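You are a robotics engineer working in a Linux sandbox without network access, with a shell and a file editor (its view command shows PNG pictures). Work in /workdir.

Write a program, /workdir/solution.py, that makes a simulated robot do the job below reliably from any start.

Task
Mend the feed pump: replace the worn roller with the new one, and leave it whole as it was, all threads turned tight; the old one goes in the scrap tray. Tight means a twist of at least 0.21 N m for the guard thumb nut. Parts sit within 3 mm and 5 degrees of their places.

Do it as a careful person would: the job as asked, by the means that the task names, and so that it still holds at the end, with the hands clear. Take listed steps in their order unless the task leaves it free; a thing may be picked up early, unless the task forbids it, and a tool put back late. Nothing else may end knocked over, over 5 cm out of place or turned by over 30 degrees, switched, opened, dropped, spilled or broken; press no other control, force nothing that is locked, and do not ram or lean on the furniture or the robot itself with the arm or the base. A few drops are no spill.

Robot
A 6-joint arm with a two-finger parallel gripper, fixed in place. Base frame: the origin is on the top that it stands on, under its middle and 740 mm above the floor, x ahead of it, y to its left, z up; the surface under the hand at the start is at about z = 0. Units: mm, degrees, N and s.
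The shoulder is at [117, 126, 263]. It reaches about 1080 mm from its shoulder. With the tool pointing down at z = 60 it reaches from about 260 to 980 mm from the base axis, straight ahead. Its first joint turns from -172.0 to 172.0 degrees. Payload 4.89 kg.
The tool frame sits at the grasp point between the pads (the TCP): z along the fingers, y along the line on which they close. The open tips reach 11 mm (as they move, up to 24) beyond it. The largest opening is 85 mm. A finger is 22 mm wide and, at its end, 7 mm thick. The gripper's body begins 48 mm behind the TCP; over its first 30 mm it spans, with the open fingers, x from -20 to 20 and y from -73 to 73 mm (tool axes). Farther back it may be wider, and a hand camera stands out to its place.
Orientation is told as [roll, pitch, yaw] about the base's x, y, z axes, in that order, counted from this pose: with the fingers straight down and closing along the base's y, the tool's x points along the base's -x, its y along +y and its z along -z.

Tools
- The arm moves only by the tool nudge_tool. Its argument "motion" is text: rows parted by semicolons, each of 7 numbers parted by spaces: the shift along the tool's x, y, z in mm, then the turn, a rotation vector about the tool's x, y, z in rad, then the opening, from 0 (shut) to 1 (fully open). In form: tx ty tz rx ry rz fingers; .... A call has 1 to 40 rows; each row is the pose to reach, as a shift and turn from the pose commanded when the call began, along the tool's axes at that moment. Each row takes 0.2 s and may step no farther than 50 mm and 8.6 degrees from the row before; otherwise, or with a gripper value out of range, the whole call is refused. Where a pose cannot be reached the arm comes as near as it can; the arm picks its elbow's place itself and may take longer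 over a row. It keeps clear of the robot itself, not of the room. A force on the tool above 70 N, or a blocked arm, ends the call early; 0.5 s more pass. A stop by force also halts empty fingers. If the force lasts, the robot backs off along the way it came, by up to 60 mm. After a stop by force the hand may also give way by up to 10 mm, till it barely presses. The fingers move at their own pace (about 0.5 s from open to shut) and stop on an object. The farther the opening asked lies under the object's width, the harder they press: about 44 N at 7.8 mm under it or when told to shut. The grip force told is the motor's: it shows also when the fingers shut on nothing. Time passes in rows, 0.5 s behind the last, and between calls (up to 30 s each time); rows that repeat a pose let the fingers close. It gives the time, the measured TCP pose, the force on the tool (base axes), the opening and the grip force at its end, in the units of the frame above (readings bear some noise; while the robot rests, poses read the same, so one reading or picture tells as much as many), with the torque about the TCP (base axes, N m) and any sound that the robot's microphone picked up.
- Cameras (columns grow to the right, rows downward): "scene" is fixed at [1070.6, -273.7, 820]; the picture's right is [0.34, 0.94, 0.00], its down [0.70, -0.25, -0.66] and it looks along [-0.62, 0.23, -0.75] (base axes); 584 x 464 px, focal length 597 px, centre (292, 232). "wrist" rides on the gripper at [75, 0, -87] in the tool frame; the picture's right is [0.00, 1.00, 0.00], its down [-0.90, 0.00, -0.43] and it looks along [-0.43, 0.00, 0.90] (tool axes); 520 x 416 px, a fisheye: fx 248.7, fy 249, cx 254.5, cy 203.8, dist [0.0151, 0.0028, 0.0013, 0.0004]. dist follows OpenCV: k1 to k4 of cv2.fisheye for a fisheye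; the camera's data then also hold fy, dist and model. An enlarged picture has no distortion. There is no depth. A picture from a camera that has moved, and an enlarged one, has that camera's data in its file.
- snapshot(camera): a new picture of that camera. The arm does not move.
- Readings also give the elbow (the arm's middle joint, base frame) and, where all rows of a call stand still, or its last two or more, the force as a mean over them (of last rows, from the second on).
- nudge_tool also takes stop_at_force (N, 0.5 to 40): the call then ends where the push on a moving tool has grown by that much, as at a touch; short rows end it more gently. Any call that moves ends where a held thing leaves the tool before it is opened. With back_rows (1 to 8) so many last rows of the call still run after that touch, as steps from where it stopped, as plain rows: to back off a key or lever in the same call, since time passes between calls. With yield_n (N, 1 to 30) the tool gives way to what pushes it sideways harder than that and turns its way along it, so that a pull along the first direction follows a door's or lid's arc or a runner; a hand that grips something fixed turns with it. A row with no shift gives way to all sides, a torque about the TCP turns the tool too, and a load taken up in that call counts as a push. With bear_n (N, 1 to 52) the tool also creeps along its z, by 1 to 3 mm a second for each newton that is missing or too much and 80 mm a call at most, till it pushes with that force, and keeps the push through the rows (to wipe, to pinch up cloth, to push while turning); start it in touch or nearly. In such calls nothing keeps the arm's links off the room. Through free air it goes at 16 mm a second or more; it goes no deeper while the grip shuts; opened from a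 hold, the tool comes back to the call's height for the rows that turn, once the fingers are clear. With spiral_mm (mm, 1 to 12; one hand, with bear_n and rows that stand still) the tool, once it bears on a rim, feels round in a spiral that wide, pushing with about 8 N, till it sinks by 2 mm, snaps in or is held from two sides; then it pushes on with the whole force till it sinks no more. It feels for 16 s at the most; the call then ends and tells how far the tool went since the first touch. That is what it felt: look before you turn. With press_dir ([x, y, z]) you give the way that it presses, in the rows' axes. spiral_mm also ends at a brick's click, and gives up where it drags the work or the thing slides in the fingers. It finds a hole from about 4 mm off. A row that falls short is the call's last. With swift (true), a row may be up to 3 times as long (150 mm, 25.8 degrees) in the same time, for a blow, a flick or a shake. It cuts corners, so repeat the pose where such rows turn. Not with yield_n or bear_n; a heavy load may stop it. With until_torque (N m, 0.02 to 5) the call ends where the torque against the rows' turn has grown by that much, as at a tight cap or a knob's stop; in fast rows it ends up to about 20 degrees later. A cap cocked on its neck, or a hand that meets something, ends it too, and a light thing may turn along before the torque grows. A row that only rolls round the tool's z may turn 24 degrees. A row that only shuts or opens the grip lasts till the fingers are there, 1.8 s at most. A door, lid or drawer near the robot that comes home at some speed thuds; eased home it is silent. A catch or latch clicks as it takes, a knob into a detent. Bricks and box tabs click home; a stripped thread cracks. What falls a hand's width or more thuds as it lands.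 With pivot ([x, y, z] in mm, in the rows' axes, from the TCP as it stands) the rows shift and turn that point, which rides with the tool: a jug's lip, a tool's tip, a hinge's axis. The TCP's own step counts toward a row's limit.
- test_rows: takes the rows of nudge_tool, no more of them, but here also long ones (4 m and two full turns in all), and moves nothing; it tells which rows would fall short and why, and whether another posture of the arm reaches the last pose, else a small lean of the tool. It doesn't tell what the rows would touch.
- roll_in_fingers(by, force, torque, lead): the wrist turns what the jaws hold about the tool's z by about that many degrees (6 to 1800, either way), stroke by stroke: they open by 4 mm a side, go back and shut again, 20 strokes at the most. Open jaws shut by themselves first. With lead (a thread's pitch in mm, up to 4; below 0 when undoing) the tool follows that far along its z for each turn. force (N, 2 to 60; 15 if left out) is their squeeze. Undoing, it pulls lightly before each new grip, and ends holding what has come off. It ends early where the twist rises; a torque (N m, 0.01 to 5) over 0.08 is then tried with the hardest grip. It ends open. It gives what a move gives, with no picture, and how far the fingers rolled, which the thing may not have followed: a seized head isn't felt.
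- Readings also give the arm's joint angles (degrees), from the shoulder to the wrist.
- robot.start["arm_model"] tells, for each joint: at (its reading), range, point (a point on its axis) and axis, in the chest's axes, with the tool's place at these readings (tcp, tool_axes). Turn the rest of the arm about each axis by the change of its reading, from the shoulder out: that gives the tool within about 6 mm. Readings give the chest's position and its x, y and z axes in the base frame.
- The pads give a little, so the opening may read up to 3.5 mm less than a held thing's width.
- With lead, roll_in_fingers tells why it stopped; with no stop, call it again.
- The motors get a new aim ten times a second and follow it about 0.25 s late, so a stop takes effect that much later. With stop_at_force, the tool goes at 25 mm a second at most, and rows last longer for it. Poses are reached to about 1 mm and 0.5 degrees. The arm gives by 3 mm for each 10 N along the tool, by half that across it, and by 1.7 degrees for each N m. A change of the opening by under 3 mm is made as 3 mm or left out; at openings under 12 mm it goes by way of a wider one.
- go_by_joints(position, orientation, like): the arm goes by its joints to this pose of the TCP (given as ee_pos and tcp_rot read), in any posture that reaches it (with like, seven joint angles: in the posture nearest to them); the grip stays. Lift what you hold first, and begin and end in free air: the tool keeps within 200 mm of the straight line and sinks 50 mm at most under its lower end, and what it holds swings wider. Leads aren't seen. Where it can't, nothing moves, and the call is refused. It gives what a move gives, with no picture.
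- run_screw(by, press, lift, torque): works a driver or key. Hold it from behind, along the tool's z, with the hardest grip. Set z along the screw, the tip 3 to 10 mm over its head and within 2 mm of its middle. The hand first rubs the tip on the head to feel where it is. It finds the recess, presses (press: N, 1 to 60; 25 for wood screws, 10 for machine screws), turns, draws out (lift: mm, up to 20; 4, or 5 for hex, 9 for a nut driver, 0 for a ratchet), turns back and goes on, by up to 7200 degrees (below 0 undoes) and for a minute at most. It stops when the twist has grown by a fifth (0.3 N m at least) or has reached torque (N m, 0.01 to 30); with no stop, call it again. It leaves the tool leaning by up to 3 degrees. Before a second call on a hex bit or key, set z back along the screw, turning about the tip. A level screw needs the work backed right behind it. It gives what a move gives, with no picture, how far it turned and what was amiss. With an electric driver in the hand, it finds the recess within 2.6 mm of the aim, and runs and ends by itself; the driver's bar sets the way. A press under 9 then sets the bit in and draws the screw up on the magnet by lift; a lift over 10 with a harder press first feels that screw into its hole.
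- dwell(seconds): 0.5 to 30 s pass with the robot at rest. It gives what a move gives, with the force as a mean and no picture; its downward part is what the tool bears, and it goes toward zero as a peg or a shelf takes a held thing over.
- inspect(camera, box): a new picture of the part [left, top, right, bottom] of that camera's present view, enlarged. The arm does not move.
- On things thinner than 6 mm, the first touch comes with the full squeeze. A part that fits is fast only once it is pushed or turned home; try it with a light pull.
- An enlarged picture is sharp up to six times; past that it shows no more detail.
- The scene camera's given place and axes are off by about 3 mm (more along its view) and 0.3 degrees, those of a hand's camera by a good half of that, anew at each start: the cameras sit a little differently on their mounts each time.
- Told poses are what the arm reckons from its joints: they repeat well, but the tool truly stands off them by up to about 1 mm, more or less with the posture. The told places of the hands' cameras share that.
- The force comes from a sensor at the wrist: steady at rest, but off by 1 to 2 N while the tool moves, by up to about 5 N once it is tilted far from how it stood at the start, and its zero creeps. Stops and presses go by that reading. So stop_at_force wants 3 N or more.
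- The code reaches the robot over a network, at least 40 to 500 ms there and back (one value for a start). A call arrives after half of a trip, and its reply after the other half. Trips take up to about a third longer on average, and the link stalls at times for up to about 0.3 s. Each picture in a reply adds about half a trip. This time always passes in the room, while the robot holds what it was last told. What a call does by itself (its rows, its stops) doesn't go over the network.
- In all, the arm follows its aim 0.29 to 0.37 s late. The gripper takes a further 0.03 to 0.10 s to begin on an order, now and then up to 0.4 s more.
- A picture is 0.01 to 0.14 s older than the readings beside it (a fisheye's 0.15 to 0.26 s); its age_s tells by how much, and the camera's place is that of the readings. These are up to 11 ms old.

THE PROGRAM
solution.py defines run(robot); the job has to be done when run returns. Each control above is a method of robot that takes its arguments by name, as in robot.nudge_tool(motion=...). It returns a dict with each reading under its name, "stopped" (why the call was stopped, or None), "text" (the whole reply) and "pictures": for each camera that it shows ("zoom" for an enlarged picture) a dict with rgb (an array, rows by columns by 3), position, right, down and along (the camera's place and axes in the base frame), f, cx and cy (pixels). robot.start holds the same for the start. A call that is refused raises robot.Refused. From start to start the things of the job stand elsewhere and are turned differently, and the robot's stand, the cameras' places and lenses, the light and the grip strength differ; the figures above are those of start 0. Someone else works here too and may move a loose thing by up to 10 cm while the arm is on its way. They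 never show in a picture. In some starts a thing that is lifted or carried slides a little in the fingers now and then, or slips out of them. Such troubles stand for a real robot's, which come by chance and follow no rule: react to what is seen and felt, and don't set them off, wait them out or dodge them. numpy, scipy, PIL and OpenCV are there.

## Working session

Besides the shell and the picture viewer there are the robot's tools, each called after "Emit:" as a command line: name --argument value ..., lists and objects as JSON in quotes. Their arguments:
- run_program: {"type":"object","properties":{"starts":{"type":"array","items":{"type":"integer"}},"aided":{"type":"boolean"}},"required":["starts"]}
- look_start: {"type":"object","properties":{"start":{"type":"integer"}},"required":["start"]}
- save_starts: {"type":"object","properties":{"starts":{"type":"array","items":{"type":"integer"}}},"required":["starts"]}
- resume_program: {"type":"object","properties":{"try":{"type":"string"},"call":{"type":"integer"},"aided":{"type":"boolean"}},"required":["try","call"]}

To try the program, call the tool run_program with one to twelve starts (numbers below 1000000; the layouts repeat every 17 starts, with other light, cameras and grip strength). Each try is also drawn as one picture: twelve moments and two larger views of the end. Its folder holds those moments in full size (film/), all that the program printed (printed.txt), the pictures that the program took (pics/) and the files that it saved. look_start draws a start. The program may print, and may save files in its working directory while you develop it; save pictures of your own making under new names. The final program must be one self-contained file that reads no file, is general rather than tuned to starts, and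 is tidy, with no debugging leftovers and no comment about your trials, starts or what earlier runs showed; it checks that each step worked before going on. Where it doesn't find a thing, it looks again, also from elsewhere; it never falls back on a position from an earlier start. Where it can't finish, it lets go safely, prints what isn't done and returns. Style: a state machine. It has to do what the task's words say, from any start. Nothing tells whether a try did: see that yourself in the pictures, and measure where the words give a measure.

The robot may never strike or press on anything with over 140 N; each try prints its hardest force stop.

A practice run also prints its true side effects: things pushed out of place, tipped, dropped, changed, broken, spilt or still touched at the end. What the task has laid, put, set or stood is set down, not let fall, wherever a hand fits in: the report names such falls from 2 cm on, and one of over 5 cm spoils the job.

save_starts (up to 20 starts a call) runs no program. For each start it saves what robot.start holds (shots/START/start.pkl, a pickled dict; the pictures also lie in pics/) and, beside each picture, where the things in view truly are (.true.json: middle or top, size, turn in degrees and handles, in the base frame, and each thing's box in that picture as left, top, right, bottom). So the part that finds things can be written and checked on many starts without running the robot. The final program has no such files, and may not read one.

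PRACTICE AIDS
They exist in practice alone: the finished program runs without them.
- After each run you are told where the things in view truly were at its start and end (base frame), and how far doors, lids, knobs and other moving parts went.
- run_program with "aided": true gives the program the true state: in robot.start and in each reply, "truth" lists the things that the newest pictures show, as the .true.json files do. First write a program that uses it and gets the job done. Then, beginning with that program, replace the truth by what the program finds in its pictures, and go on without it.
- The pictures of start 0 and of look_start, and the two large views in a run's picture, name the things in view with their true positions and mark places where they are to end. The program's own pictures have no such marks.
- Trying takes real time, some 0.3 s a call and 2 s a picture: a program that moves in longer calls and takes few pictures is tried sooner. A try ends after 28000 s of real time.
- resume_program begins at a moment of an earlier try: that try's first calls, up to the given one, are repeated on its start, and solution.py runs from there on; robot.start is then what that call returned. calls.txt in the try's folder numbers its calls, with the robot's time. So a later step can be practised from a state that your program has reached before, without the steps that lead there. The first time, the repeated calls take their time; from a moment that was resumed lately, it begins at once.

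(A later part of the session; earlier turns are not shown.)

```bash
cd /workdir; cat src/c_view.py src/d_things.py
```

```text
# ---------------------------------------------------------------- pictures

class View:
    """A picture with its camera.

    For the hand camera, the socket is its place in the tool frame and the mount its
    error there: a shift and a turn in its own axes.
    """

    def __init__(self, picture, reading, socket=None, mount=np.zeros(6)):
        self.rgb = np.asarray(picture["rgb"], np.float32)
        self.height, self.width = self.rgb.shape[:2]
        self.told_axes = np.array([picture["right"], picture["down"], picture["along"]], float)
        self.focal = np.array([picture["f"], picture.get("fy", picture["f"])], float)
        self.centre = np.array([picture["cx"], picture["cy"]], float) - 0.5
        self.fisheye = picture["dist"] if picture.get("model") == "fisheye" else None
        self.tool = tool_pose(reading)
        self.on_hand = socket is not None
        self.told_eye = apply(self.tool, socket) if self.on_hand else np.array(picture["position"], float)
        self.calibrated = np.any(mount)
        self.remount(mount)
        red, green, blue = cv2.split(cv2.GaussianBlur(self.rgb, (0, 0), 0.8))
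        self.channels = cv2.merge([(red + green + blue) / 3, 3 * green - 1.5 * (red + blue), 1.5 * (blue - red)])
        self.clear = self._clear_part(reading["gripper_width"])

    def remount(self, mount):
        self.eye = self.told_eye + self.told_axes.T @ mount[:3]
        self.axes = Rotation.from_rotvec(mount[3:]).as_matrix().T @ self.told_axes

    def _clear_part(self, opening):
        """The pixels that show the room, not the hand or the lens's rim."""
        clear = np.ones((self.height, self.width), np.uint8)
        if self.on_hand:
            for piece in hand_pieces(opening):
                clear[self.cover([apply(self.tool, piece)])] = 0
            margin = int(1.0 + self.focal[0] / (130 if self.calibrated else 35))
            clear = cv2.erode(clear, np.ones((2 * margin + 1, 2 * margin + 1), np.uint8))
        if self.fisheye is not None:
            rows, columns = np.indices(clear.shape)
            clear[np.hypot(columns - self.centre[0], rows - self.centre[1]) > 1.05 * self.focal[0]] = 0
        return clear.astype(bool)

    def project(self, points):
        local = (np.asarray(points, float) - self.eye) @ self.axes.T
        if self.fisheye is None:
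            scale = 1 / np.maximum(local[..., 2], 1.0)
        else:
            radius = np.maximum(np.hypot(local[..., 0], local[..., 1]), 1e-9)
            angle = np.arctan2(radius, local[..., 2])
            scale = angle * np.polyval([*self.fisheye[::-1], 1], np.minimum(angle, 1.5) ** 2) / radius
        return self.centre + self.focal * local[..., :2] * scale[..., None]

    def pixels_per_mm(self, point):
        return self.focal[0] / np.linalg.norm(point - self.eye)

    def read(self, image, pixels, outside=0):
        """The image's values at these pixels."""
        pixels = np.rint(pixels).astype(int)
        u, v = pixels[..., 0], pixels[..., 1]
        values = image[np.clip(v, 0, self.height - 1), np.clip(u, 0, self.width - 1)]
        values[(u < 0) | (u >= self.width) | (v < 0) | (v >= self.height)] = outside
        return values

    def cover(self, pieces):
        """The pixels that convex pieces cover."""
        mask = np.zeros((self.height, self.width), np.uint8)
        for points in pieces:
            if self.fisheye is not None and len(points) <= 300:
                corners = points[ConvexHull(points).simplices]
                points = np.vstack([points, corners.mean(axis=1)])
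            pixels = np.clip(self.project(points), -4000, 4000)
            cv2.fillConvexPoly(mask, cv2.convexHull(np.rint(pixels * 8).astype(np.int32)), 1, shift=3)
        return mask.astype(bool)

    def only(self, mask):
        """The same view, within a mask."""
        view = copy.copy(self)
        view.clear = self.clear & mask
        return view

    def without(self, pieces):
        """The same view, less what convex pieces cover."""
        return self.only(~grown(self.cover(pieces), 4))

    def colours(self):
        """Masks of the colours that matter here; the green mat sets the white balance."""
        red, green, blue = cv2.split(np.log(cv2.GaussianBlur(self.rgb, (0, 0), 1.0) + 8))
        greenness, blueness, light = green - (red + blue) / 2, blue - red, (red + green + blue) / 3
        sample = self.clear & (greenness > 0.13)
        if sample.sum() < 200:
            sample = self.clear
        greenness += 0.19 - np.median(greenness[sample])
        blueness += 0.11 - np.median(blueness[sample])
        mat = (greenness > 0.11) & (np.abs(blueness - 0.11) < 0.2)
        share = cv2.blur(mat.astype(np.float32), (41, 41))
        light -= np.where(share > 0.05, cv2.blur(light * mat, (41, 41)) / (share + 1e-6), np.median(light[sample]))
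        plain = ~mat & (np.abs(blueness) < 0.25)
        masks = {"mat": mat, "blue": ~mat & (blueness > 0.24), "red": (blueness < -0.4) & (greenness < -0.15),
                 "brown": (blueness < -0.35) & (greenness >= -0.15), "dark": plain & (light < -0.25),
                 "white": plain & (light > -0.25), "greenish": greenness > 0.06}
        return {name: mask & self.clear for name, mask in masks.items()}


def grown(mask, by):
    disc = cv2.getStructuringElement(cv2.MORPH_ELLIPSE, (2 * by + 1, 2 * by + 1))
    return cv2.dilate(mask.astype(np.uint8), disc).astype(bool)


# ---------------------------------------------------------------- fitting outlines

class Outline:
    """Points along the visible outline of a thing in a view, with their outward normals."""

    def __init__(self, view, solids, m, spacing=3.0, whole=False):
        self.view = view
        hulls = []
        for solid in solids:
            points = apply(m, solid.points)
            pixels = view.project(points)
            order = cv2.convexHull(pixels.astype(np.float32), returnPoints=False).ravel()
            hulls.append((points[order], pixels[order]))
        points, normals, owners = [], [], []
        for k, (corners, pixels) in enumerate(hulls):
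            if solids[k].shade is None:
                continue
            corners, pixels = np.vstack([corners, corners[:1]]), np.vstack([pixels, pixels[:1]])
            way = np.concatenate([[0], np.cumsum(np.linalg.norm(np.diff(pixels, axis=0), axis=1))])
            marks = np.arange(spacing / 2, way[-1], max(spacing, way[-1] / 200))
            side = np.searchsorted(way, marks) - 1
            share = ((marks - way[side]) / (way[side + 1] - way[side]))[:, None]
            along = corners[side + 1] - corners[side]
            on_edge = corners[side] + share * along
            tangent = view.project(on_edge + 0.01 * along) - view.project(on_edge)
            points.append(on_edge)
            normals.append(tangent[:, ::-1] * (1, -1) / np.linalg.norm(tangent, axis=1, keepdims=True))
            owners.append(np.full(len(marks), k))
        points, normals, owners = np.vstack(points), np.vstack(normals), np.concatenate(owners)
        pixels = view.project(points)
        keep = np.ones(len(points), bool)
        groups = np.array([s.group for s in solids])
        back = np.linalg.inv(m)
        eye, local = apply(back, view.eye), apply(back, points)
        for k, solid in enumerate(solids):
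            low, high = hulls[k][1].min(axis=0) - 2, hulls[k][1].max(axis=0) + 2
            near = keep & (owners != k) & (pixels > low).all(axis=1) & (pixels < high).all(axis=1)
            kin = near & (groups[owners] == solid.group)
            if kin.any():
                keep[kin] = ~within(hulls[k][1], pixels[kin] + 1.5 * normals[kin])
            if solid.opaque and (near & ~kin).any():
                keep[near & ~kin] = ~solid.blocks(eye, local[near & ~kin])
        self.total = int(keep.sum())
        if not whole:
            keep &= view.read(view.clear, pixels - 2 * normals) & view.read(view.clear, pixels + 2 * normals)
        self.points, self.pixels, self.normals = points[keep], pixels[keep], normals[keep]
        self.groups = groups[owners[keep]]
        self.shades = np.array([solids[k].shade for k in owners[keep]], np.float32).reshape(-1, 3)

    def slopes(self):
        """How each point moves in the picture as it moves in the room (n x 2 x 3)."""
        return np.stack([self.view.project(self.points + 0.01 * e) - self.pixels for e in np.eye(3)], axis=2) * 100

    def contrast(self, change, brightness):
        """The strength of the changes (n x m x 3) that go the way expected at each point."""
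        shades = self.shades[:, None, :]
        change = np.where(shades == 0, np.abs(change), np.maximum(change * shades, 0))
        return np.linalg.norm(change, axis=2) / (brightness + 25)

    def nearest_edges(self, reach):
        """For each point: how far along its normal the best edge lies, and how strong it is."""
        steps = np.arange(-reach - 1.5, reach + 1.6, 0.5)
        tangents = self.normals[:, ::-1] * (1, -1)
        profile = 0
        for aside in (-1, 0, 1):
            at = (self.pixels + aside * tangents)[:, None, :] + steps[None, :, None] * self.normals[:, None, :]
            profile = profile + cv2.remap(self.view.channels, at.astype(np.float32), None, cv2.INTER_LINEAR,
                                          borderMode=cv2.BORDER_REPLICATE) / 3
        strength = self.contrast((profile[:, 4:] - profile[:, :-4]) / 2, profile[:, :, 0].mean(axis=1)[:, None])
        steps, middle = steps[3:-3], strength[:, 1:-1]
        peaks = (middle >= strength[:, :-2]) & (middle > strength[:, 2:])
        best = np.argmax(peaks * np.sqrt(middle) * np.exp(-0.5 * (steps / (0.7 * reach)) ** 2), axis=1)
        rows = np.arange(len(best))
        before, top, after = strength[rows, best], strength[rows, best + 1], strength[rows, best + 2]
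        offset = steps[best] + 0.25 * (before - after) / np.minimum(before - 2 * top + after, -1e-9)
        found = peaks[rows, best]
        return np.where(found, offset, 0), top * found


def within(polygon, pixels):
    sides = np.roll(polygon, -1, axis=0) - polygon
    to_point = pixels[:, None, :] - polygon
    return (sides[:, 0] * to_point[..., 1] - sides[:, 1] * to_point[..., 0] >= 0).all(axis=1)


def edge_scores(view, solids, poses, shifts, step, whole=False):
    """How well a thing's outline lies on edges, at each of these poses with each of these shifts."""
    blur = step * view.pixels_per_mm(poses[0][:3, 3])
    soft = cv2.GaussianBlur(view.channels, (0, 0), max(0.6 * blur, 0.5))
    along_u, along_v = (cv2.Sobel(soft, cv2.CV_32F, *d, scale=blur / 8) for d in ((1, 0), (0, 1)))
    layers = np.dstack([along_u, along_v, cv2.GaussianBlur(soft[..., 0], (0, 0), 4), view.clear])
    scores = np.zeros((len(poses), len(shifts)))
    for k, m in enumerate(poses):
        line = Outline(view, solids, m, max(2.0, 2 * blur), whole)
        if len(line.points) >= 8:
            at = view.read(layers, view.project(line.points[:, None, :] + shifts))
            change = at[..., 0:3] * line.normals[:, None, :1] + at[..., 3:6] * line.normals[:, None, 1:]
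            strength = np.tanh(line.contrast(change, at[..., 6]) / 0.15)
            scores[k] = np.where(at[..., 7], strength, 0.15 * whole).mean(axis=0)
    return scores


def search(views, solids, poses, reach, along=None, whole=False):
    """Slide a thing from these poses, on its level or along a line, to where its outline lies best on edges."""
    step = max(1.0 / views[0].pixels_per_mm(poses[0][:3, 3]), reach / 14)
    ticks = np.arange(-round(reach / step), round(reach / step) + 1) * step
    shifts = np.array([(x, y, 0) for x in ticks for y in ticks]) if along is None else np.outer(ticks, along)
    scores = sum(edge_scores(view, solids, poses, shifts, step, whole) for view in views)
    k, shift = np.unravel_index(scores.argmax(), scores.shape)
    return shifted(poses[k], shifts[shift]), scores[k, shift]


# How far a fit may be expected to move a pose: x, y, z in mm, then turns about them in degrees.
LEVEL = (5, 5, 0, 0, 0, 5)
MOUNT_PLAY = (2.5, 2.5, 2.5, 0.25, 0.25, 0.25)


class Fit:
    """A thing's pose, refined till its outline lies on the edges in all views.

    The play is counted in the axes of a frame and about its origin. The match is the share
    of the outline that lies on an edge. With a mount given, the hand camera's error is fitted too.
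    """

    def __init__(self, views, solids, m, play=LEVEL, frame=None, mount=None, reaches=(4, 3, 2, 2)):
        frame = pose(m[:3, 3]) if frame is None else frame
        units = np.tile([1, 1, 1] + [math.pi / 180] * 3, 2)
        spread = np.concatenate([play, MOUNT_PLAY if mount is not None else np.zeros(6)]) * units
        moved = np.concatenate([np.zeros(6), mount if mount is not None else np.zeros(6)])
        self.match, self.seen = 0.0, 0.0
        for reach in reaches:
            lines = [Outline(view, solids, m) for view in views]
            total = sum(line.total for line in lines)
            lines = [line for line in lines if len(line.points)]
            if sum(len(line.points) for line in lines) < 8:
                self.match = 0.0
                break
            offset, strength = map(np.concatenate, zip(*(line.nearest_edges(reach) for line in lines)))
            jacobian = np.vstack([self._jacobian(line, frame) for line in lines]) * spread
            prior = np.divide(moved, spread, out=np.zeros(12), where=spread > 0)
            trust, step = np.clip(strength / 0.06 - 0.2, 0, 1), np.zeros(12)
            for width in (reach, reach / 2, reach / 3, reach / 3):
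                weight = 0.5 * trust / (1 + ((offset - jacobian @ step) / width) ** 2) ** 2
                step = np.linalg.solve(jacobian.T * weight @ jacobian + np.eye(12),
                                       jacobian.T @ (weight * offset) - prior)
            good = (strength > 0.025) / (1 + ((offset - jacobian @ step) / 1.3) ** 4)
            faint = np.char.startswith(np.concatenate([line.groups for line in lines]), "mark")
            self.match, self.seen = float(np.average(good, weights=1 - 0.7 * faint)), len(good) / total
            step = step * spread
            moved += step
            m = frame @ pose(step[:3], Rotation.from_rotvec(step[3:6]).as_matrix()) @ np.linalg.inv(frame) @ m
            frame = frame @ pose(step[:3])
            if mount is not None:
                for view in views:
                    view.remount(moved[6:])
        self.pose, self.mount = m, moved[6:]

    @staticmethod
    def _jacobian(line, frame):
        pull = np.einsum("ni,nij->nj", line.normals, line.slopes())
        view, axes = line.view, frame[:3, :3]
        return np.hstack([pull @ axes, np.cross(line.points - frame[:3, 3], pull) @ axes, -pull @ view.axes.T,
                          -np.cross(line.points - view.eye, pull) @ view.axes.T])


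def agreement(views, solids, m):
    """The match of a pose in views that may each be off by a little."""
    fits = [Fit([view], solids, m, (0.5, 0.5, 0, 0, 0, 0), reaches=(3, 2)) for view in views]
< truncated lines 277-328 >
...         seat=None):
        super().__init__(name, solids, colour, area, period)
        self.width = width  # between the fingers
        self.grip = grip  # the heights between which the fingers can take it
        self.yaws = yaws  # of the tool on it
        self.grip_height = self.height - depth + tip_reach(width)  # of the TCP over its foot, in a plain hold
        self.travel = travel  # how far the pins or studs reach over its foot
        self.rights = rights  # the tilt from which it falls back on its foot
        self.lies = lies  # the other tilts at which it comes to rest
        self.middle = np.array([0, 0, sum(grip) / 2])
        self.seat = seat  # its pose in the pump's frame
        self.fitted = True
        self.lift = 0.0  # how high it sits over its seat
        self.first_hold = None  # how it was held when it was taken off
        self.blocked = []  # the tool poses on the way to which the hand met something
        self.opening = width + 14

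    def attitudes(self, place):
        """For each way that it can lie or lean: its poses, turned all round, at a place (x, y, level)."""
        for tilt, side in sorted({*product((0, *self.lies), [0]), *product((15, 30, 90), (0, self.period / 2))}):
            m = pose(rotation=turn("x", tilt) @ turn("z", side))
            m = shifted(m, (0, -apply(m, self.middle)[1], -self.lowest(m)))
            yield [flat(*place, yaw) @ m for yaw in range(0, 360 if tilt % 180 else self.period or 1, 15)]

    def plain_holds(self, yaws=None):
        """Tool poses, in the part's frame, from straight above."""
        return np.array([pointing_down((0, 0, self.grip_height), yaw) for yaw in yaws or self.yaws])

    def leaning_holds(self):
        """Tool poses, in the part's frame, that lean about the line on which the fingers close, and their worth.

        A hold is worth more, the more of the part the pads cover and the more upright it can be set down.
        """
        tip, rim = tip_reach(self.width), hand_rim(self.width, spacing=60)
        shifts = np.array([pose((aside, 0, deep - tip)) for aside in range(-9, 10) for deep in range(-1, 10)])
        finger = np.mgrid[-11:11:5j, self.width / 2 + 2:self.width / 2 + 14:3j, tip - 30:tip:6j].reshape(3, -1).T
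        axis, found = np.outer(np.linspace(*self.grip, 12), UP), []
        for lean in range(-180, 180, 4):
            holds = pointing_down(self.middle, self.yaws[0], lean) @ shifts
            x, _, z = apply(np.linalg.inv(holds), axis).T
            covered = np.clip(np.minimum(11 - np.abs(x), tip - z), 0, 5).mean(axis=0)
            worth = 6 * covered - np.abs(self.rests(holds)[0])
            usable = (covered > 0.8) & np.isfinite(worth)
            if self.period:
                usable &= ~np.any([s.near(apply(holds, finger), 0.7) for s in self.solids], axis=(0, 2))
            for yaw in self.yaws if usable.any() else ():
                turned = flat(0, 0, 0, yaw - self.yaws[0]) @ holds
                tools = self.pose @ turned
                if LEANS[0] <= lean_of(tools[0]) <= LEANS[1] and abs(tools[0, 2, 1]) < 0.7:
                    clear = apply(tools, rim)[..., 2].min(axis=1) > max(self.lowest(self.pose), 0) + 1.2
                    if (usable & clear).any():
                        k = np.where(usable & clear, worth, -np.inf).argmax()
                        found.append((turned[k], worth[k] - 30 * abs(tools[0, 2, 1])))
        return np.array([hold for hold, _ in found]).reshape(-1, 4, 4), np.array([worth for _, worth in found])

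    def rests(self, holds, slack=0.0):
        """How to set the part down from each of these holds, as near upright as can be.

        Gives its tilts (infinite where there is no way) and the tool's poses with the part at the origin.
        """
        best, places, rim = np.full(len(holds), np.inf), holds.copy(), hand_rim(self.width, spacing=60)
        tilts = [*range(-self.rights, self.rights + 1, 5), *self.lies, *(-tilt for tilt in self.lies)]
        for tilt in sorted(tilts, key=abs, reverse=True):
            tilted = pose(rotation=turn("y", tilt) @ turn("z", -yaw_of(holds[0])))
            tools = shifted(tilted, -self.lowest(tilted) * UP) @ holds
            if LEANS[0] - slack <= lean_of(tools[0]) <= LEANS[1] + slack:
                lack = 1.5 - apply(tools, rim)[..., 2].min(axis=1)
                tools[:, 2, 3] += np.maximum(lack, 0)
                best[lack <= slack], places[lack <= slack] = tilt, tools[lack <= slack]
        return best, places

    def underside(self, m):
        """Points along the rim of its footprint and across it, just over the bench."""
        points = apply(m, self.points)[:, :2]
        rim = points[ConvexHull(points).vertices]
        rim = np.vstack([rim, rim[:1]])
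        way = np.concatenate([[0], np.cumsum(np.linalg.norm(np.diff(rim, axis=0), axis=1))])
        marks = np.linspace(0, way[-1], max(12, int(way[-1] / 12)), endpoint=False)
        rim = np.column_stack([np.interp(marks, way, rim[:, 0]), np.interp(marks, way, rim[:, 1]), 0 * marks + 2])
        return np.vstack([rim, (rim[::3] + rim.mean(axis=0)) / 2])


def make_parts():
    any_way = tuple(range(0, 360, 15))
    nuts = [Part("thumb nut %d" % (k + 1), NUT, "dark", (300, 1500), 0, width=29, grip=(5, 16), yaws=any_way,
                 depth=13, travel=STUD_TOP - NUT_Z, rights=20, lies=(90, 180), seat=flat(*stud, NUT_Z))
            for k, stud in enumerate(STUDS)]
    guard = Part("guard", GUARD, "dark", (250, 1500), 180, width=14, grip=(8, 25), yaws=(0, 180),
                 depth=14, travel=STUD_TOP - GUARD_Z, rights=40, lies=(), seat=flat(0, 0, GUARD_Z))
    spider = Part("spider", SPIDER, "red", (450, 2200), 120, width=18, grip=(7, 22), yaws=(-90, 30, 150),
                  depth=11.5, travel=PIN_TOP - SPIDER_Z, rights=45, lies=(124, 155, 180), seat=flat(0, 0, SPIDER_Z))
    worn, new = (Part(name, solids, colour, (120, 1100), 0, width=20, grip=(0, 26), yaws=any_way,
                      depth=12, travel=PIN_TOP - ROLLER_Z, rights=10, lies=(90,))
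                 for name, solids, colour in (("worn roller", WORN_ROLLER, "brown"),
                                              ("new roller", NEW_ROLLER, "white")))
    new.fitted = False
    return nuts, guard, spider, worn, new


# ---------------------------------------------------------------- the bench

class Bench:
    """A map of the bench from above: where the mat is bare, and how high things stand."""

    CELL = 3.0
    CORNER = np.array([-150.0, -1050.0])
    SHAPE = (700, 420)
    TALL = 275.0
    TURNING_ROOM = 140.0  # what the hand and its camera need round the tool's axis

    def __init__(self):
        rows, columns = np.indices(self.SHAPE)
        self.places = self.CORNER + self.CELL * np.stack([columns, rows], axis=2)
        self.bare = np.zeros(self.SHAPE, bool)
        self.taken = np.zeros(self.SHAPE, bool)
        self.certain = np.zeros(self.SHAPE, bool)  # taken as seen from all sides, so not by glare
        self.front, self.back = np.zeros(2), -999.0  # the way from the wall, and the wall's place along it

    @classmethod
    def cells(cls, points):
        cells = np.rint((np.asarray(points)[..., :2] - cls.CORNER) / cls.CELL).astype(int)
        return np.clip(cells[..., 1], 0, cls.SHAPE[0] - 1), np.clip(cells[..., 0], 0, cls.SHAPE[1] - 1)

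    @classmethod
    def distance(cls, mask):
        """How far each place is from a region; negative inside it."""
        outside, inside = (cv2.distanceTransform(m.astype(np.uint8), cv2.DIST_L2, 5) for m in (~mask, mask))
        return (np.minimum(outside, 999) - np.minimum(inside, 999)) * cls.CELL

    def pixels(self, view, z):
        return view.project(np.dstack([self.places, np.full(self.SHAPE, z)]))

    def footprint(self, points):
        corners = cv2.convexHull(np.column_stack(self.cells(points)[::-1]).astype(np.int32))
        return cv2.fillConvexPoly(np.zeros(self.SHAPE, np.uint8), corners, 1).astype(bool)

    @staticmethod
    def covered(view, things):
        pieces = [piece for thing in things for piece in thing.pieces()]
        return grown(view.cover(pieces), 2 if view.on_hand else 5)

    def observe(self, views, things, around=None):
        """Enter what these views show, over all the bench or only around one place."""
        bare, other = np.zeros(self.SHAPE, bool), np.zeros(self.SHAPE, bool)
        for view in views:
            mat, pixels = view.colours()["mat"], self.pixels(view, 0)
            bare |= view.read(mat, pixels)
            other |= view.read(view.clear & ~mat & ~self.covered(view, things), pixels)
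        if around is None:
            self.bare, self.taken, self.certain = bare, other & ~bare, other & ~bare
        else:
            seen = (bare | other) & (np.linalg.norm(self.places - around[:2], axis=2) < 110)
            self.bare[seen], self.taken[seen] = bare[seen], ~bare[seen]

    def top(self):
        """The bench top: the hull of the mat that was seen."""
        pieces, count = ndimage.label(ndimage.binary_opening(self.bare, iterations=3))
        if not count:
            raise Trouble("the bench is not in view")
        sizes = np.bincount(pieces.ravel())[1:]
        return self.footprint(self.places[np.isin(pieces, 1 + np.flatnonzero(sizes > 0.2 * sizes.max()))])

    def note_wall(self, work):
        """The edge that the work stands at is open; reckon with a wall along the opposite one."""
        mat = self.places[ndimage.binary_opening(self.bare, iterations=3) & self.top()]
        corners, ways = mat[ConvexHull(mat).vertices], np.array([polar(1, a) for a in np.arange(0, 360, 0.5)])
        self.front = ways[((corners - work[:2]) @ ways.T).max(axis=0).argmin()]
        self.back = np.percentile(mat @ self.front, 0.2)

    def from_wall(self, points):
        return points[..., :2] @ self.front - self.back

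    def off_wall(self, tool):
        """A tool's pose, drawn back from the wall till the hand can turn there."""
        lack = self.TURNING_ROOM - self.from_wall(apply(tool, [(0, 0, 0), (0, 0, -240)])).min()
        return shifted(tool, (*self.front * max(lack, 0), 0))

    def viewpoint(self, place, foot):
        """The nearest place (x, y) that keeps the hand away from the arm's foot and from a wall at the edge."""
        if not self.bare.any():
            return place[:2]
        room = np.minimum(self.distance(~self.top()), np.linalg.norm(self.places - foot, axis=2) - 210)
        places = self.places[room >= min(room.max(), 150)]
        return places[np.linalg.norm(places - place[:2], axis=1).argmin()]

    def blobs(self, view, thing, known, z):
        """Places (x, y, yaw) that show a patch of a thing's colour and size, with mat around it."""
        colours, pixels = view.colours(), self.pixels(view, z)
        hidden = self.covered(view, known) | ~view.clear
        patch = view.read(colours[thing.colour] & ~hidden, pixels)
        mat, hidden = view.read(colours["mat"], pixels), view.read(hidden, pixels, outside=True)
        shades = view.read(view.channels, pixels)
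        labels, _ = ndimage.label(ndimage.binary_closing(patch, iterations=1 + int(thing.radius > 100)))
        found = []
        for k, box in enumerate(ndimage.find_objects(labels), 1):
            box = tuple(slice(max(s.start - 8, 0), s.stop + 8) for s in box)
            blob = labels[box] == k
            if not thing.area[0] <= blob.sum() * self.CELL ** 2 <= thing.area[1]:
                continue
            filled = ndimage.binary_fill_holes(blob)
            ring = grown(filled, 7) & ~grown(filled, 2) & ~hidden[box]
            share = mat[box][ring].sum() / (ring.sum() + 1)
            if ring.any() and (share > 0.35 or thing.name == "guard"):
                inside, outside = np.median(shades[box][blob], axis=0), np.median(shades[box][ring], axis=0)
                contrast = np.linalg.norm(inside - outside) / (inside[0] + outside[0] + 25)
                (x, y), _, yaw = cv2.minAreaRect(self.places[box][blob].astype(np.float32))
                found.append(((share + 0.3) * contrast * ring.sum() / (grown(filled, 7) & ~grown(filled, 2)).sum(),
                              (x, y, yaw)))
        return [place for _, place in sorted(found, reverse=True)]

    def specks(self, view, part, known):
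        """Places (x, y) that differ from what is around them as a part would; this holds in glare, too."""
        pixels, disc = self.pixels(view, part.height * 0.7), cv2.getStructuringElement(cv2.MORPH_ELLIPSE, (15, 15))
        shades = view.read(view.channels, pixels)
        signal = shades @ np.float32({"white": (1, 0, 0), "dark": (-1, 0, 0)}.get(part.colour, (0, -0.5, -0.5)))
        shown = view.read(view.clear & ~self.covered(view, known), pixels)
        score = cv2.morphologyEx(signal, cv2.MORPH_TOPHAT, disc) / (cv2.blur(shades[..., 0], (15, 15)) + 25)
        around = cv2.blur(view.read(view.colours()["greenish"], pixels).astype(np.float32), (21, 21))
        score = cv2.GaussianBlur(score * shown, (0, 0), 2)
        peaks = (score == cv2.dilate(score, disc)) & (score > 0.08) & (around > 0.3)
        peaks &= self.top() & (self.heights([], wary=False) == 0)
        return list(self.places[peaks][np.argsort(-(score * around)[peaks])])

    def heights(self, things, wary=True):
        """How high things stand on the bench. What is unknown counts as tall if big, else as low, if wary."""
        strange = ndimage.binary_opening(self.taken & ndimage.binary_erosion(self.top(), iterations=4))
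        labels, _ = ndimage.label(strange)
        big = np.isin(labels, labels[self.distance(strange & self.certain) < -22])
        heights = np.where(big, self.TALL, 30.0 * wary) * strange
        heights[np.linalg.norm(self.places, axis=2) < 180] = 100
        heights[self.from_wall(self.places) < 0] = 2000
        for thing in things:
            for piece in thing.pieces():
                heights = np.maximum(heights, self.footprint(piece) * piece[:, 2].max())
            if thing.floor is not None:
                heights[self.footprint(apply(thing.pose, thing.floor))] = thing.floor[:, 2].max()
        return heights

    def from_tall(self, points):
        """How far these points are from anything tall, as seen from above."""
        return self.distance(self.heights([]) >= self.TALL)[self.cells(points)]


class Room:
    """How far each place is from anything that stands higher than some level."""

    def __init__(self, heights):
        heights = np.rint(heights)
        self.levels = np.unique(heights)
        self.maps = np.array([Bench.distance(heights > z) for z in self.levels])

    def beside(self, points):
        """The least room beside a body's points (... x n x 3); negative where it would not fit."""
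        level = np.searchsorted(self.levels, points[..., 2] - 1, side="right") - 1
        return np.where(level < 0, -99, self.maps[(level, *Bench.cells(points))]).min(axis=-1)
```

```bash
cd /workdir; cat src/g_job.py
```

```text
# ---------------------------------------------------------------- the job

PITCH = 1.25
THREAD = 8.0  # how high a nut sits over its seat at the start of the thread
TIGHT = 0.40  # N m, with a margin over what is asked
MOST_VISITS = 14  # of one state for one part
MOST_KNOCKS = 2


class Job(Worker):
    """The state machine. Each state does one step, checks it and returns the next state."""

    def __init__(self, robot):
        super().__init__(robot)
        self.to_remove = [*self.nuts, self.guard, self.spider, self.worn]
        self.to_fit = [self.new, self.spider, self.guard, *self.nuts]
        self.scene = View(robot.start["pictures"]["scene"], robot.start)
        self.guesses = cycle([self.arm.aim[:2, 3]])  # the places to survey, one after another
        self.surveyed = False
        self.sought = None  # the thing that has to be found again

    # ---- finding

    def guess(self):
        """Rank the blue patches in the first pictures by how well the pump's outline fits them."""
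        solids, trials = self.shape_of(self.pump), []
        turns = [quarter + more for quarter in (0, 90) for more in range(-10, 11, 5)]
        for view in (self.scene, self.arm.lens):
            for x, y, yaw in self.bench.blobs(view, self.pump, [], DECK_Z):
                trials.append(search([view], solids, spun(flat(x, y, 0, yaw), turns), 40, whole=True))
        trials.sort(key=lambda trial: -trial[1])
        self.guesses = cycle([m[:2, 3] for m, score in trials if score > 0.4] + [self.arm.aim[:2, 3]])
        return self.survey

    def survey(self):
        """Find the pump, the tray and the new roller, and map the free places."""
        views, missing = [self.scene], [self.pump, self.tray, self.new]
        for view in self.overviews(next(self.guesses)):
            views.append(view)
            missing = [thing for thing in missing if not self.spot(thing, view)]
            if len(views) > 3:
                self.bench.observe(views, self.known())
                if not missing:
                    self.bench.note_wall(self.pump.pose[:3, 3])
                    return self.calibrate
        print("not found yet:", ", ".join(thing.name for thing in missing))
        return self.survey

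    def calibrate(self):
        """Look at the pump from three sides, which tells how the hand camera really sits."""
        arm, pump, solids = self.arm, self.pump, self.shape_of(self.pump)
        views = self.from_three_sides(pump, pump.pose, 14)
        near = search(views[:1], solids, [pump.pose], 8)[0]
        fit = Fit(views, solids, near, mount=arm.mount, reaches=(10, 8, 6, 4, 3, 2, 2))
        either_way = (fit.pose, fit.pose @ flat(0, 0, 0, 180))
        pump.pose = max(either_way, key=lambda m: Fit(views, solids, m, reaches=(2,)).match)
        if min(agreement([view], solids, pump.pose) for view in views) < GOOD_MATCH:
            return self.survey
        arm.mount, self.surveyed = fit.mount, True
        return self.choose

    def find_again(self):
        """Search for a thing that is not where it was: near there first, then all over the bench."""
        thing = self.pump if self.sought in self.parts and self.sought.fitted else self.sought
        loose, last = thing in self.parts, thing.pose[:3, 3]
        for middle, under in ((last, self.pump), (self.pump.pose[:3, 3], self.tray)):
            for k, view in enumerate(self.overviews(middle)):
                if self.spot_fallen(thing, view) if loose else self.spot(thing, view):
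                    self.bench.observe([view], self.known(), around=thing.pose[:3, 3])
                    return self.choose
                if loose and k == 2 and self.comb(thing, under):
                    seat = self.pump.pose @ thing.seat
                    if thing in self.nuts and apart(thing.pose, seat) < 3 and tilt_of(thing.pose) < 5:
                        thing.fitted, thing.lift = True, thing.pose[2, 3] - NUT_Z
                    return self.choose
        return self.find_again

    def tell_worn(self):
        """See which of the three rollers is the brown one."""
        arm, pump = self.arm, self.pump
        arm.through(self.way_to(pointing_down((*pump.pose[:2, 3], CARRY_Z), yaw_of(arm.aim))), 60)
        self.look_again(pump)
        view, warmth = self.close_up(pump, pump.pose), []
        for pin in PINS:
            face = [(*np.add(pin, polar(7, a)), SPIDER_Z) for a in range(0, 360, 20)]
            red, _, blue = np.median(view.read(view.rgb, view.project(apply(pump.pose, face))), axis=0)
            warmth.append(math.log((red + 8) / (blue + 8)))
        *sound, worn = np.argsort(warmth)
        if warmth[worn] - warmth[sound[1]] < 0.15:
            raise Trouble("no roller looks worn")
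        self.worn.seat = self.new.seat = flat(*PINS[worn], ROLLER_Z, PIN_ANGLES[worn])
        pump.solids = DRIVE + [s for k in sound for s in placed(NEW_ROLLER[:1], flat(*PINS[k], ROLLER_Z))]
        return self.choose

    # ---- what comes next

    def choose(self):
        """Pick the next step from what is still to do."""
        if not self.to_remove and not self.to_fit:
            return self.look_over
        part = self.part = (self.to_remove or self.to_fit)[0]
        if self.in_hand is not None:
            if part.fitted:
                return self.release
            if part is self.worn:
                return self.scrap
            return self.slip_on if not self.to_remove and self.held_plainly() else self.park
        if not part.fitted:
            return self.fetch
        if not self.to_remove:
            return self.screw_on if part in self.nuts else self.check_seat
        if part.seat is None:
            return self.tell_worn
        return self.unscrew if part in self.nuts else self.lift_off

    def release(self):
        self.let_go()
        return self.choose

    # ---- taking apart

    def grip_nut(self, angle):
        """Take hold of the nut on its stud, with the wrist at this angle."""
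        nut = self.part
        self.known()
        self.reach_for(nut, self.arm.with_wrist(nut.pose @ nut.plain_holds()[0], angle))
        self.take_hold(nut)

    def swing_back(self, axis, angle, z):
        """Rows that open the fingers, turn the wrist to an angle at a height, and shut them again."""
        arm, wide = self.arm, 38.0
        here = pointing_down((*axis, z), yaw_of(arm.aim))
        back = arm.leg(here, arm.with_wrist(here, angle))
        return [(here, 0), (here, wide)] + [(m, wide) for m in back + back[-1:]] + [(back[-1], 0)]

    def stroke(self, start, angle, roll=23.0):
        """Rows that turn a held nut till the wrist is at an angle, following its thread."""
        end = self.arm.with_wrist(start, angle)
        spin = self.arm.spin(start, end)
        return [(m, 0) for m in self.arm.leg(start, shifted(end, PITCH * spin / 360 * UP), spin=spin, roll=roll)]

    def unscrew(self):
        """Turn a nut off stroke by stroke; a light pull after each tells whether it is free."""
        arm, nut = self.arm, self.part
        self.grip_nut(WRIST_LIMIT)
        axis, rows = arm.aim[:2, 3], []
        for _ in range(14):
            rows += self.stroke(rows[-1][0] if rows else arm.aim, -WRIST_LIMIT)
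            level = rows[-1][0][2, 3]
            stopped = arm.follow(rows + [(shifted(rows[-1][0], 2.2 * UP), 0)] * 2)
            arm.check_grip(stopped)
            if stopped:
                break
            if arm.tool[2, 3] > level + 1.3:
                nut.fitted, nut.pose = False, None
                if not arm.feel(14 * UP, 9):
                    return self.park
                nut.fitted = True
            rows = self.swing_back(axis, WRIST_LIMIT, level)
        self.let_go()
        raise Trouble("the %s does not come off" % nut.name)

    def lift_off(self):
        """Draw the guard, the spider or the worn roller off its studs or pins."""
        part = self.part
        self.known()
        grasp = self.plan_grasp(part)
        if grasp is None:
            raise Trouble("the fingers cannot get at the %s" % part.name)
        self.reach_for(part, grasp)
        self.take_hold(part)
        part.fitted, part.pose, part.first_hold = False, None, yaw_of(np.linalg.inv(self.in_hand))
        if self.arm.feel((part.travel + 4) * UP, 15):
            self.let_go()
            part.fitted = True
            raise Trouble("the %s sticks" % part.name)
        return self.choose

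    def park(self):
        """Set the held part down, for later or to take it anew."""
        self.put_down()
        if self.part in self.to_remove and self.part is not self.worn and tilt_of(self.part.pose) < 1:
            self.to_remove.remove(self.part)
        return self.choose

    def scrap(self):
        """Set the worn roller down in the middle of the tray."""
        arm, part, tray = self.arm, self.part, self.tray
        tools = tray.pose @ np.array(spun(self.hanging(TRAY_Z), range(0, 360, 15)))
        place = self.roomiest(tools, part.opening, self.room(but=tray))
        if place is None:
            raise Trouble("the tray is out of reach")
        over_tray = np.linalg.inv(tray.pose) @ place
        arm.through(self.way_to(at_height(place, CARRY_Z)))
        self.look_again(tray, 14)
        arm.move(shifted(tray.pose @ over_tray, 40 * UP))
        self.look_again(tray)
        self.set_down(TRAY_Z)
        self.to_remove.remove(part)
        return self.choose

    # ---- putting together

    def fetch(self):
        """Pick a loose part up."""
        part, grasp = self.part, self.plan_grasp(self.part)
        if grasp is None:
            return self.push_free
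        self.reach_for(part, grasp)
        self.take_hold(part)
        raised, part.pose = part.lowest(part.pose) > 2, None
        if raised and self.arm.feel((part.travel + 4) * UP, 15):
            self.let_go()
            raise Missing(part)
        return self.choose

    def seat_for_tool(self, turned):
        """The tool pose that puts the held part on its seat, with the tool turned about this far on the pump."""
        part = self.part
        seat = self.pump.pose @ part.seat
        yaw = yaw_of(self.pump.pose) + turned
        if part.period:
            yaw -= wrap(yaw_of(pointing_down((0, 0, 0), yaw) @ self.in_hand) - yaw_of(seat), part.period)
        tool = pointing_down((0, 0, 0), yaw)
        return shifted(tool, seat[:3, 3] - (tool @ self.in_hand)[:3, 3])

    def above_seat(self):
        """How high the held part's foot is over its seat."""
        return (self.arm.tool @ self.in_hand)[2, 3] - self.part.seat[2, 3]

    def plan_fitting(self):
        """The tool's pose that fits the held part, turned as it was before if that can be."""
        arm, part = self.arm, self.part
        seat = self.pump.pose @ part.seat
        if part in self.nuts:
            return arm.with_wrist(seat @ part.plain_holds()[0], -WRIST_LIMIT)
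        holds = part.plain_holds(None if part.period else (0, 180))
        as_before = [part.period and abs(wrap(yaw_of(hold @ self.in_hand))) < 30 for hold in holds]
        tool = self.roomiest(seat @ holds, part.opening, self.room(wary=False), 100.0 * np.array(as_before, bool))
        if tool is None:
            raise Trouble("the fingers cannot get at the seat of the %s" % part.name)
        return tool

    def lower_onto_seat(self):
        """Lower the held part and ease it past its chamfers; tell whether it went on."""
        arm, part = self.arm, self.part
        home = THREAD + 2 if part in self.nuts else 2
        for twist, force in ((0, 5), (1.3, 6), (-2.6, 6)) if part.period else ((0, 5), (0, 9)):
            if twist:
                arm.follow([(arm.aim @ flat(0, 0, 0, twist), 0)])
            arm.feel(-(self.above_seat() + 3) * UP, force, step=3)
            if self.above_seat() > home:
                self.watch_held()
            if self.above_seat() < home:
                return True
        return False

    def slip_on(self):
        """Put the held part over its pins or studs and lower it; if it won't go, take it anew."""
        arm, part = self.arm, self.part
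        first = self.plan_fitting()
        turned = yaw_of(first) - yaw_of(self.pump.pose)
        arm.through(self.way_to(at_height(self.seat_for_tool(turned), max(CARRY_Z, first[2, 3] + part.travel + 14))))
        self.look_again(self.pump)
        arm.move(shifted(self.seat_for_tool(turned), (part.travel + 14) * UP))
        for offset in [(0, 0)] * 2 + [polar(1.6, a) for a in (0, 180, 90, 270)]:
            if not self.watch_held() or not self.held_plainly():
                return self.park
            self.look_again(self.pump, 4)
            arm.settle(shifted(self.seat_for_tool(turned), (*offset, part.travel + 4)))
            if self.lower_onto_seat():
                break
            arm.feel((part.travel + 5 - self.above_seat()) * UP, 15)
        else:
            return self.park
        part.fitted, part.lift = True, 0.0
        if part in self.nuts:
            return self.screw_on
        self.let_go()
        return self.check_seat

    def grip_anew(self):
        """Let go of the nut on its stud, turn the wrist back and take the nut by its middle."""
        arm, nut = self.arm, self.part
        axis = (self.pump.pose @ nut.seat)[:2, 3]
        rows = self.swing_back(axis, -WRIST_LIMIT, NUT_Z + self.above_seat() + nut.grip_height)
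        arm.follow([(arm.aim, rows[1][1])] + rows[1:])
        self.in_hand = pose((0, 0, nut.grip_height), DOWN)

    def screw_on(self):
        """Run the nut down its stud; turning it off the tool's axis would drag the pump."""
        arm, nut = self.arm, self.part
        if self.in_hand is None:
            self.grip_nut(-WRIST_LIMIT)
        elif abs(self.in_hand[0, 3]) > 1.5:
            self.grip_anew()
        arm.move(pointing_down(arm.aim[:3, 3] - 0.6 * UP, yaw_of(arm.aim)))
        for _ in range(12):
            if arm.follow(self.stroke(arm.aim, WRIST_LIMIT, 23 if self.above_seat() > 1.5 else 12), until_torque=0.12):
                return self.tighten
            self.grip_anew()
        self.let_go()
        raise Trouble("the %s does not take the thread" % nut.name)

    def tighten(self):
        """Turn the nut in small steps till the twist, read at rest, is enough."""
        arm, nut = self.arm, self.part
        arm.check_grip()
        if arm.wrist > WRIST_LIMIT - 50:
            arm.follow(self.swing_back(arm.aim[:2, 3], arm.wrist - 90, arm.aim[2, 3]))
        for _ in range(16):
            step = 6 if arm.twist < TIGHT - 0.2 else 3
            arm.follow([(pose(arm.aim[:3, 3], turn("z", -step) @ arm.aim[:3, :3]), 0)])
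            if arm.twist >= TIGHT:
                print("the %s is tight: %.2f N m" % (nut.name, arm.twist))
                self.let_go()
                return self.check_seat
        arm.follow(self.swing_back(arm.aim[:2, 3], -WRIST_LIMIT, arm.aim[2, 3]))
        return self.screw_on

    def check_seat(self):
        """See that the part lies on its seat; if it sits too high, it comes off again."""
        part = self.part
        seat = self.pump.pose @ part.seat
        view = self.close_up(part, seat)
        fit = Fit([view], part.solids, search([view], part.solids, [seat], 10, along=UP)[0],
                  (0.7, 0.7, 2, 0, 0, 3 if part.period else 0), reaches=(6, 4, 3, 2))
        if fit.match < 0.5:
            part.fitted, part.pose, part.lift = False, seat, 0.0
            raise Missing(part)
        part.lift = max(fit.pose[2, 3] - seat[2, 3], 0)
        if part.lift > 2.5:
            self.to_remove.append(part)
            raise Trouble("the %s sits too high" % part.name)
        self.to_fit.remove(part)
        return self.choose

    def look_over(self):
        """Go over the work once more: the pump is whole, and the worn roller lies in the tray."""
        worn = self.worn
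        for thing in (self.pump, self.tray):
            self.hover_over(thing.pose, CLEAR_Z, self.arm.wrist)
            self.look_again(thing)
        if not self.measure(worn, self.close_up(worn, worn.pose), worn.pose, 8) and not self.comb(worn, self.tray):
            self.to_remove.append(worn)
            raise Missing(worn)
        return self.finish

    def finish(self):
        self.withdraw()
        print("The pump is mended.")
        return None

    # ---- when a step fails

    def retrieve(self):
        """Look for a part that has left the fingers."""
        arm, part = self.arm, self.part
        part.fitted, part.pose, self.in_hand = False, arm.tool @ self.in_hand, None
        arm.grip(part.opening - 2)
        arm.rise(CARRY_Z)
        self.sought = part
        return self.find_again

    def push_free(self):
        """Push a part that the fingers cannot get round to a place with more room."""
        arm, part = self.arm, self.part
        tool, shift = self.plan_push(part)
        arm.through(self.way_to(shifted(tool, 40 * UP)), PUSH_OPENING)
        if not arm.feel(-40 * UP, 5):
            arm.feel(shift, 8)
            part.pose = shifted(part.pose, shift)
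        arm.move(shifted(arm.aim, 40 * UP))
        self.sought = part
        return self.find_again

    def give_up(self):
        """Put down what is held, take the hand clear and tell what is left to do."""
        for step in (self.put_aside, self.let_go_below, self.withdraw):
            try:
                step()
            except Exception as trouble:
                print(trouble)
        for part in self.to_remove:
            print("NOT DONE: the %s is not %s" % (part.name, "in the tray" if part is self.worn else "taken off"))
        for part in self.to_fit:
            print("NOT DONE: the %s is not fitted" % part.name)
        return None

    def put_aside(self):
        if self.in_hand is not None and not self.part.fitted:
            self.put_down()

    def let_go_below(self):
        """Lower what is still held onto whatever is under it, and let go."""
        if self.in_hand is not None:
            self.arm.feel(-self.arm.aim[2, 3] * UP, 4)
            self.let_go()

    def withdraw(self):
        self.arm.rise(CLEAR_Z)

    def run(self):
        state, visits = self.guess, Counter()
        while state:
            visits[state, self.part] += 1
            in_circles = visits[state, self.part] > MOST_VISITS * (10 if state == self.choose else 1)
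            if in_circles or len(self.arm.barred) >= MOST_KNOCKS:
                state = self.give_up
            try:
                state = state()
            except Dropped:
                print("the %s has left the fingers" % self.part.name)
                state = self.retrieve
            except Missing as trouble:
                print(trouble)
                self.sought, state = trouble.thing, self.find_again
            except Exception as trouble:
                print(trouble)
                state = self.choose if self.surveyed else self.survey


def run(robot):
    Job(robot).run()
```

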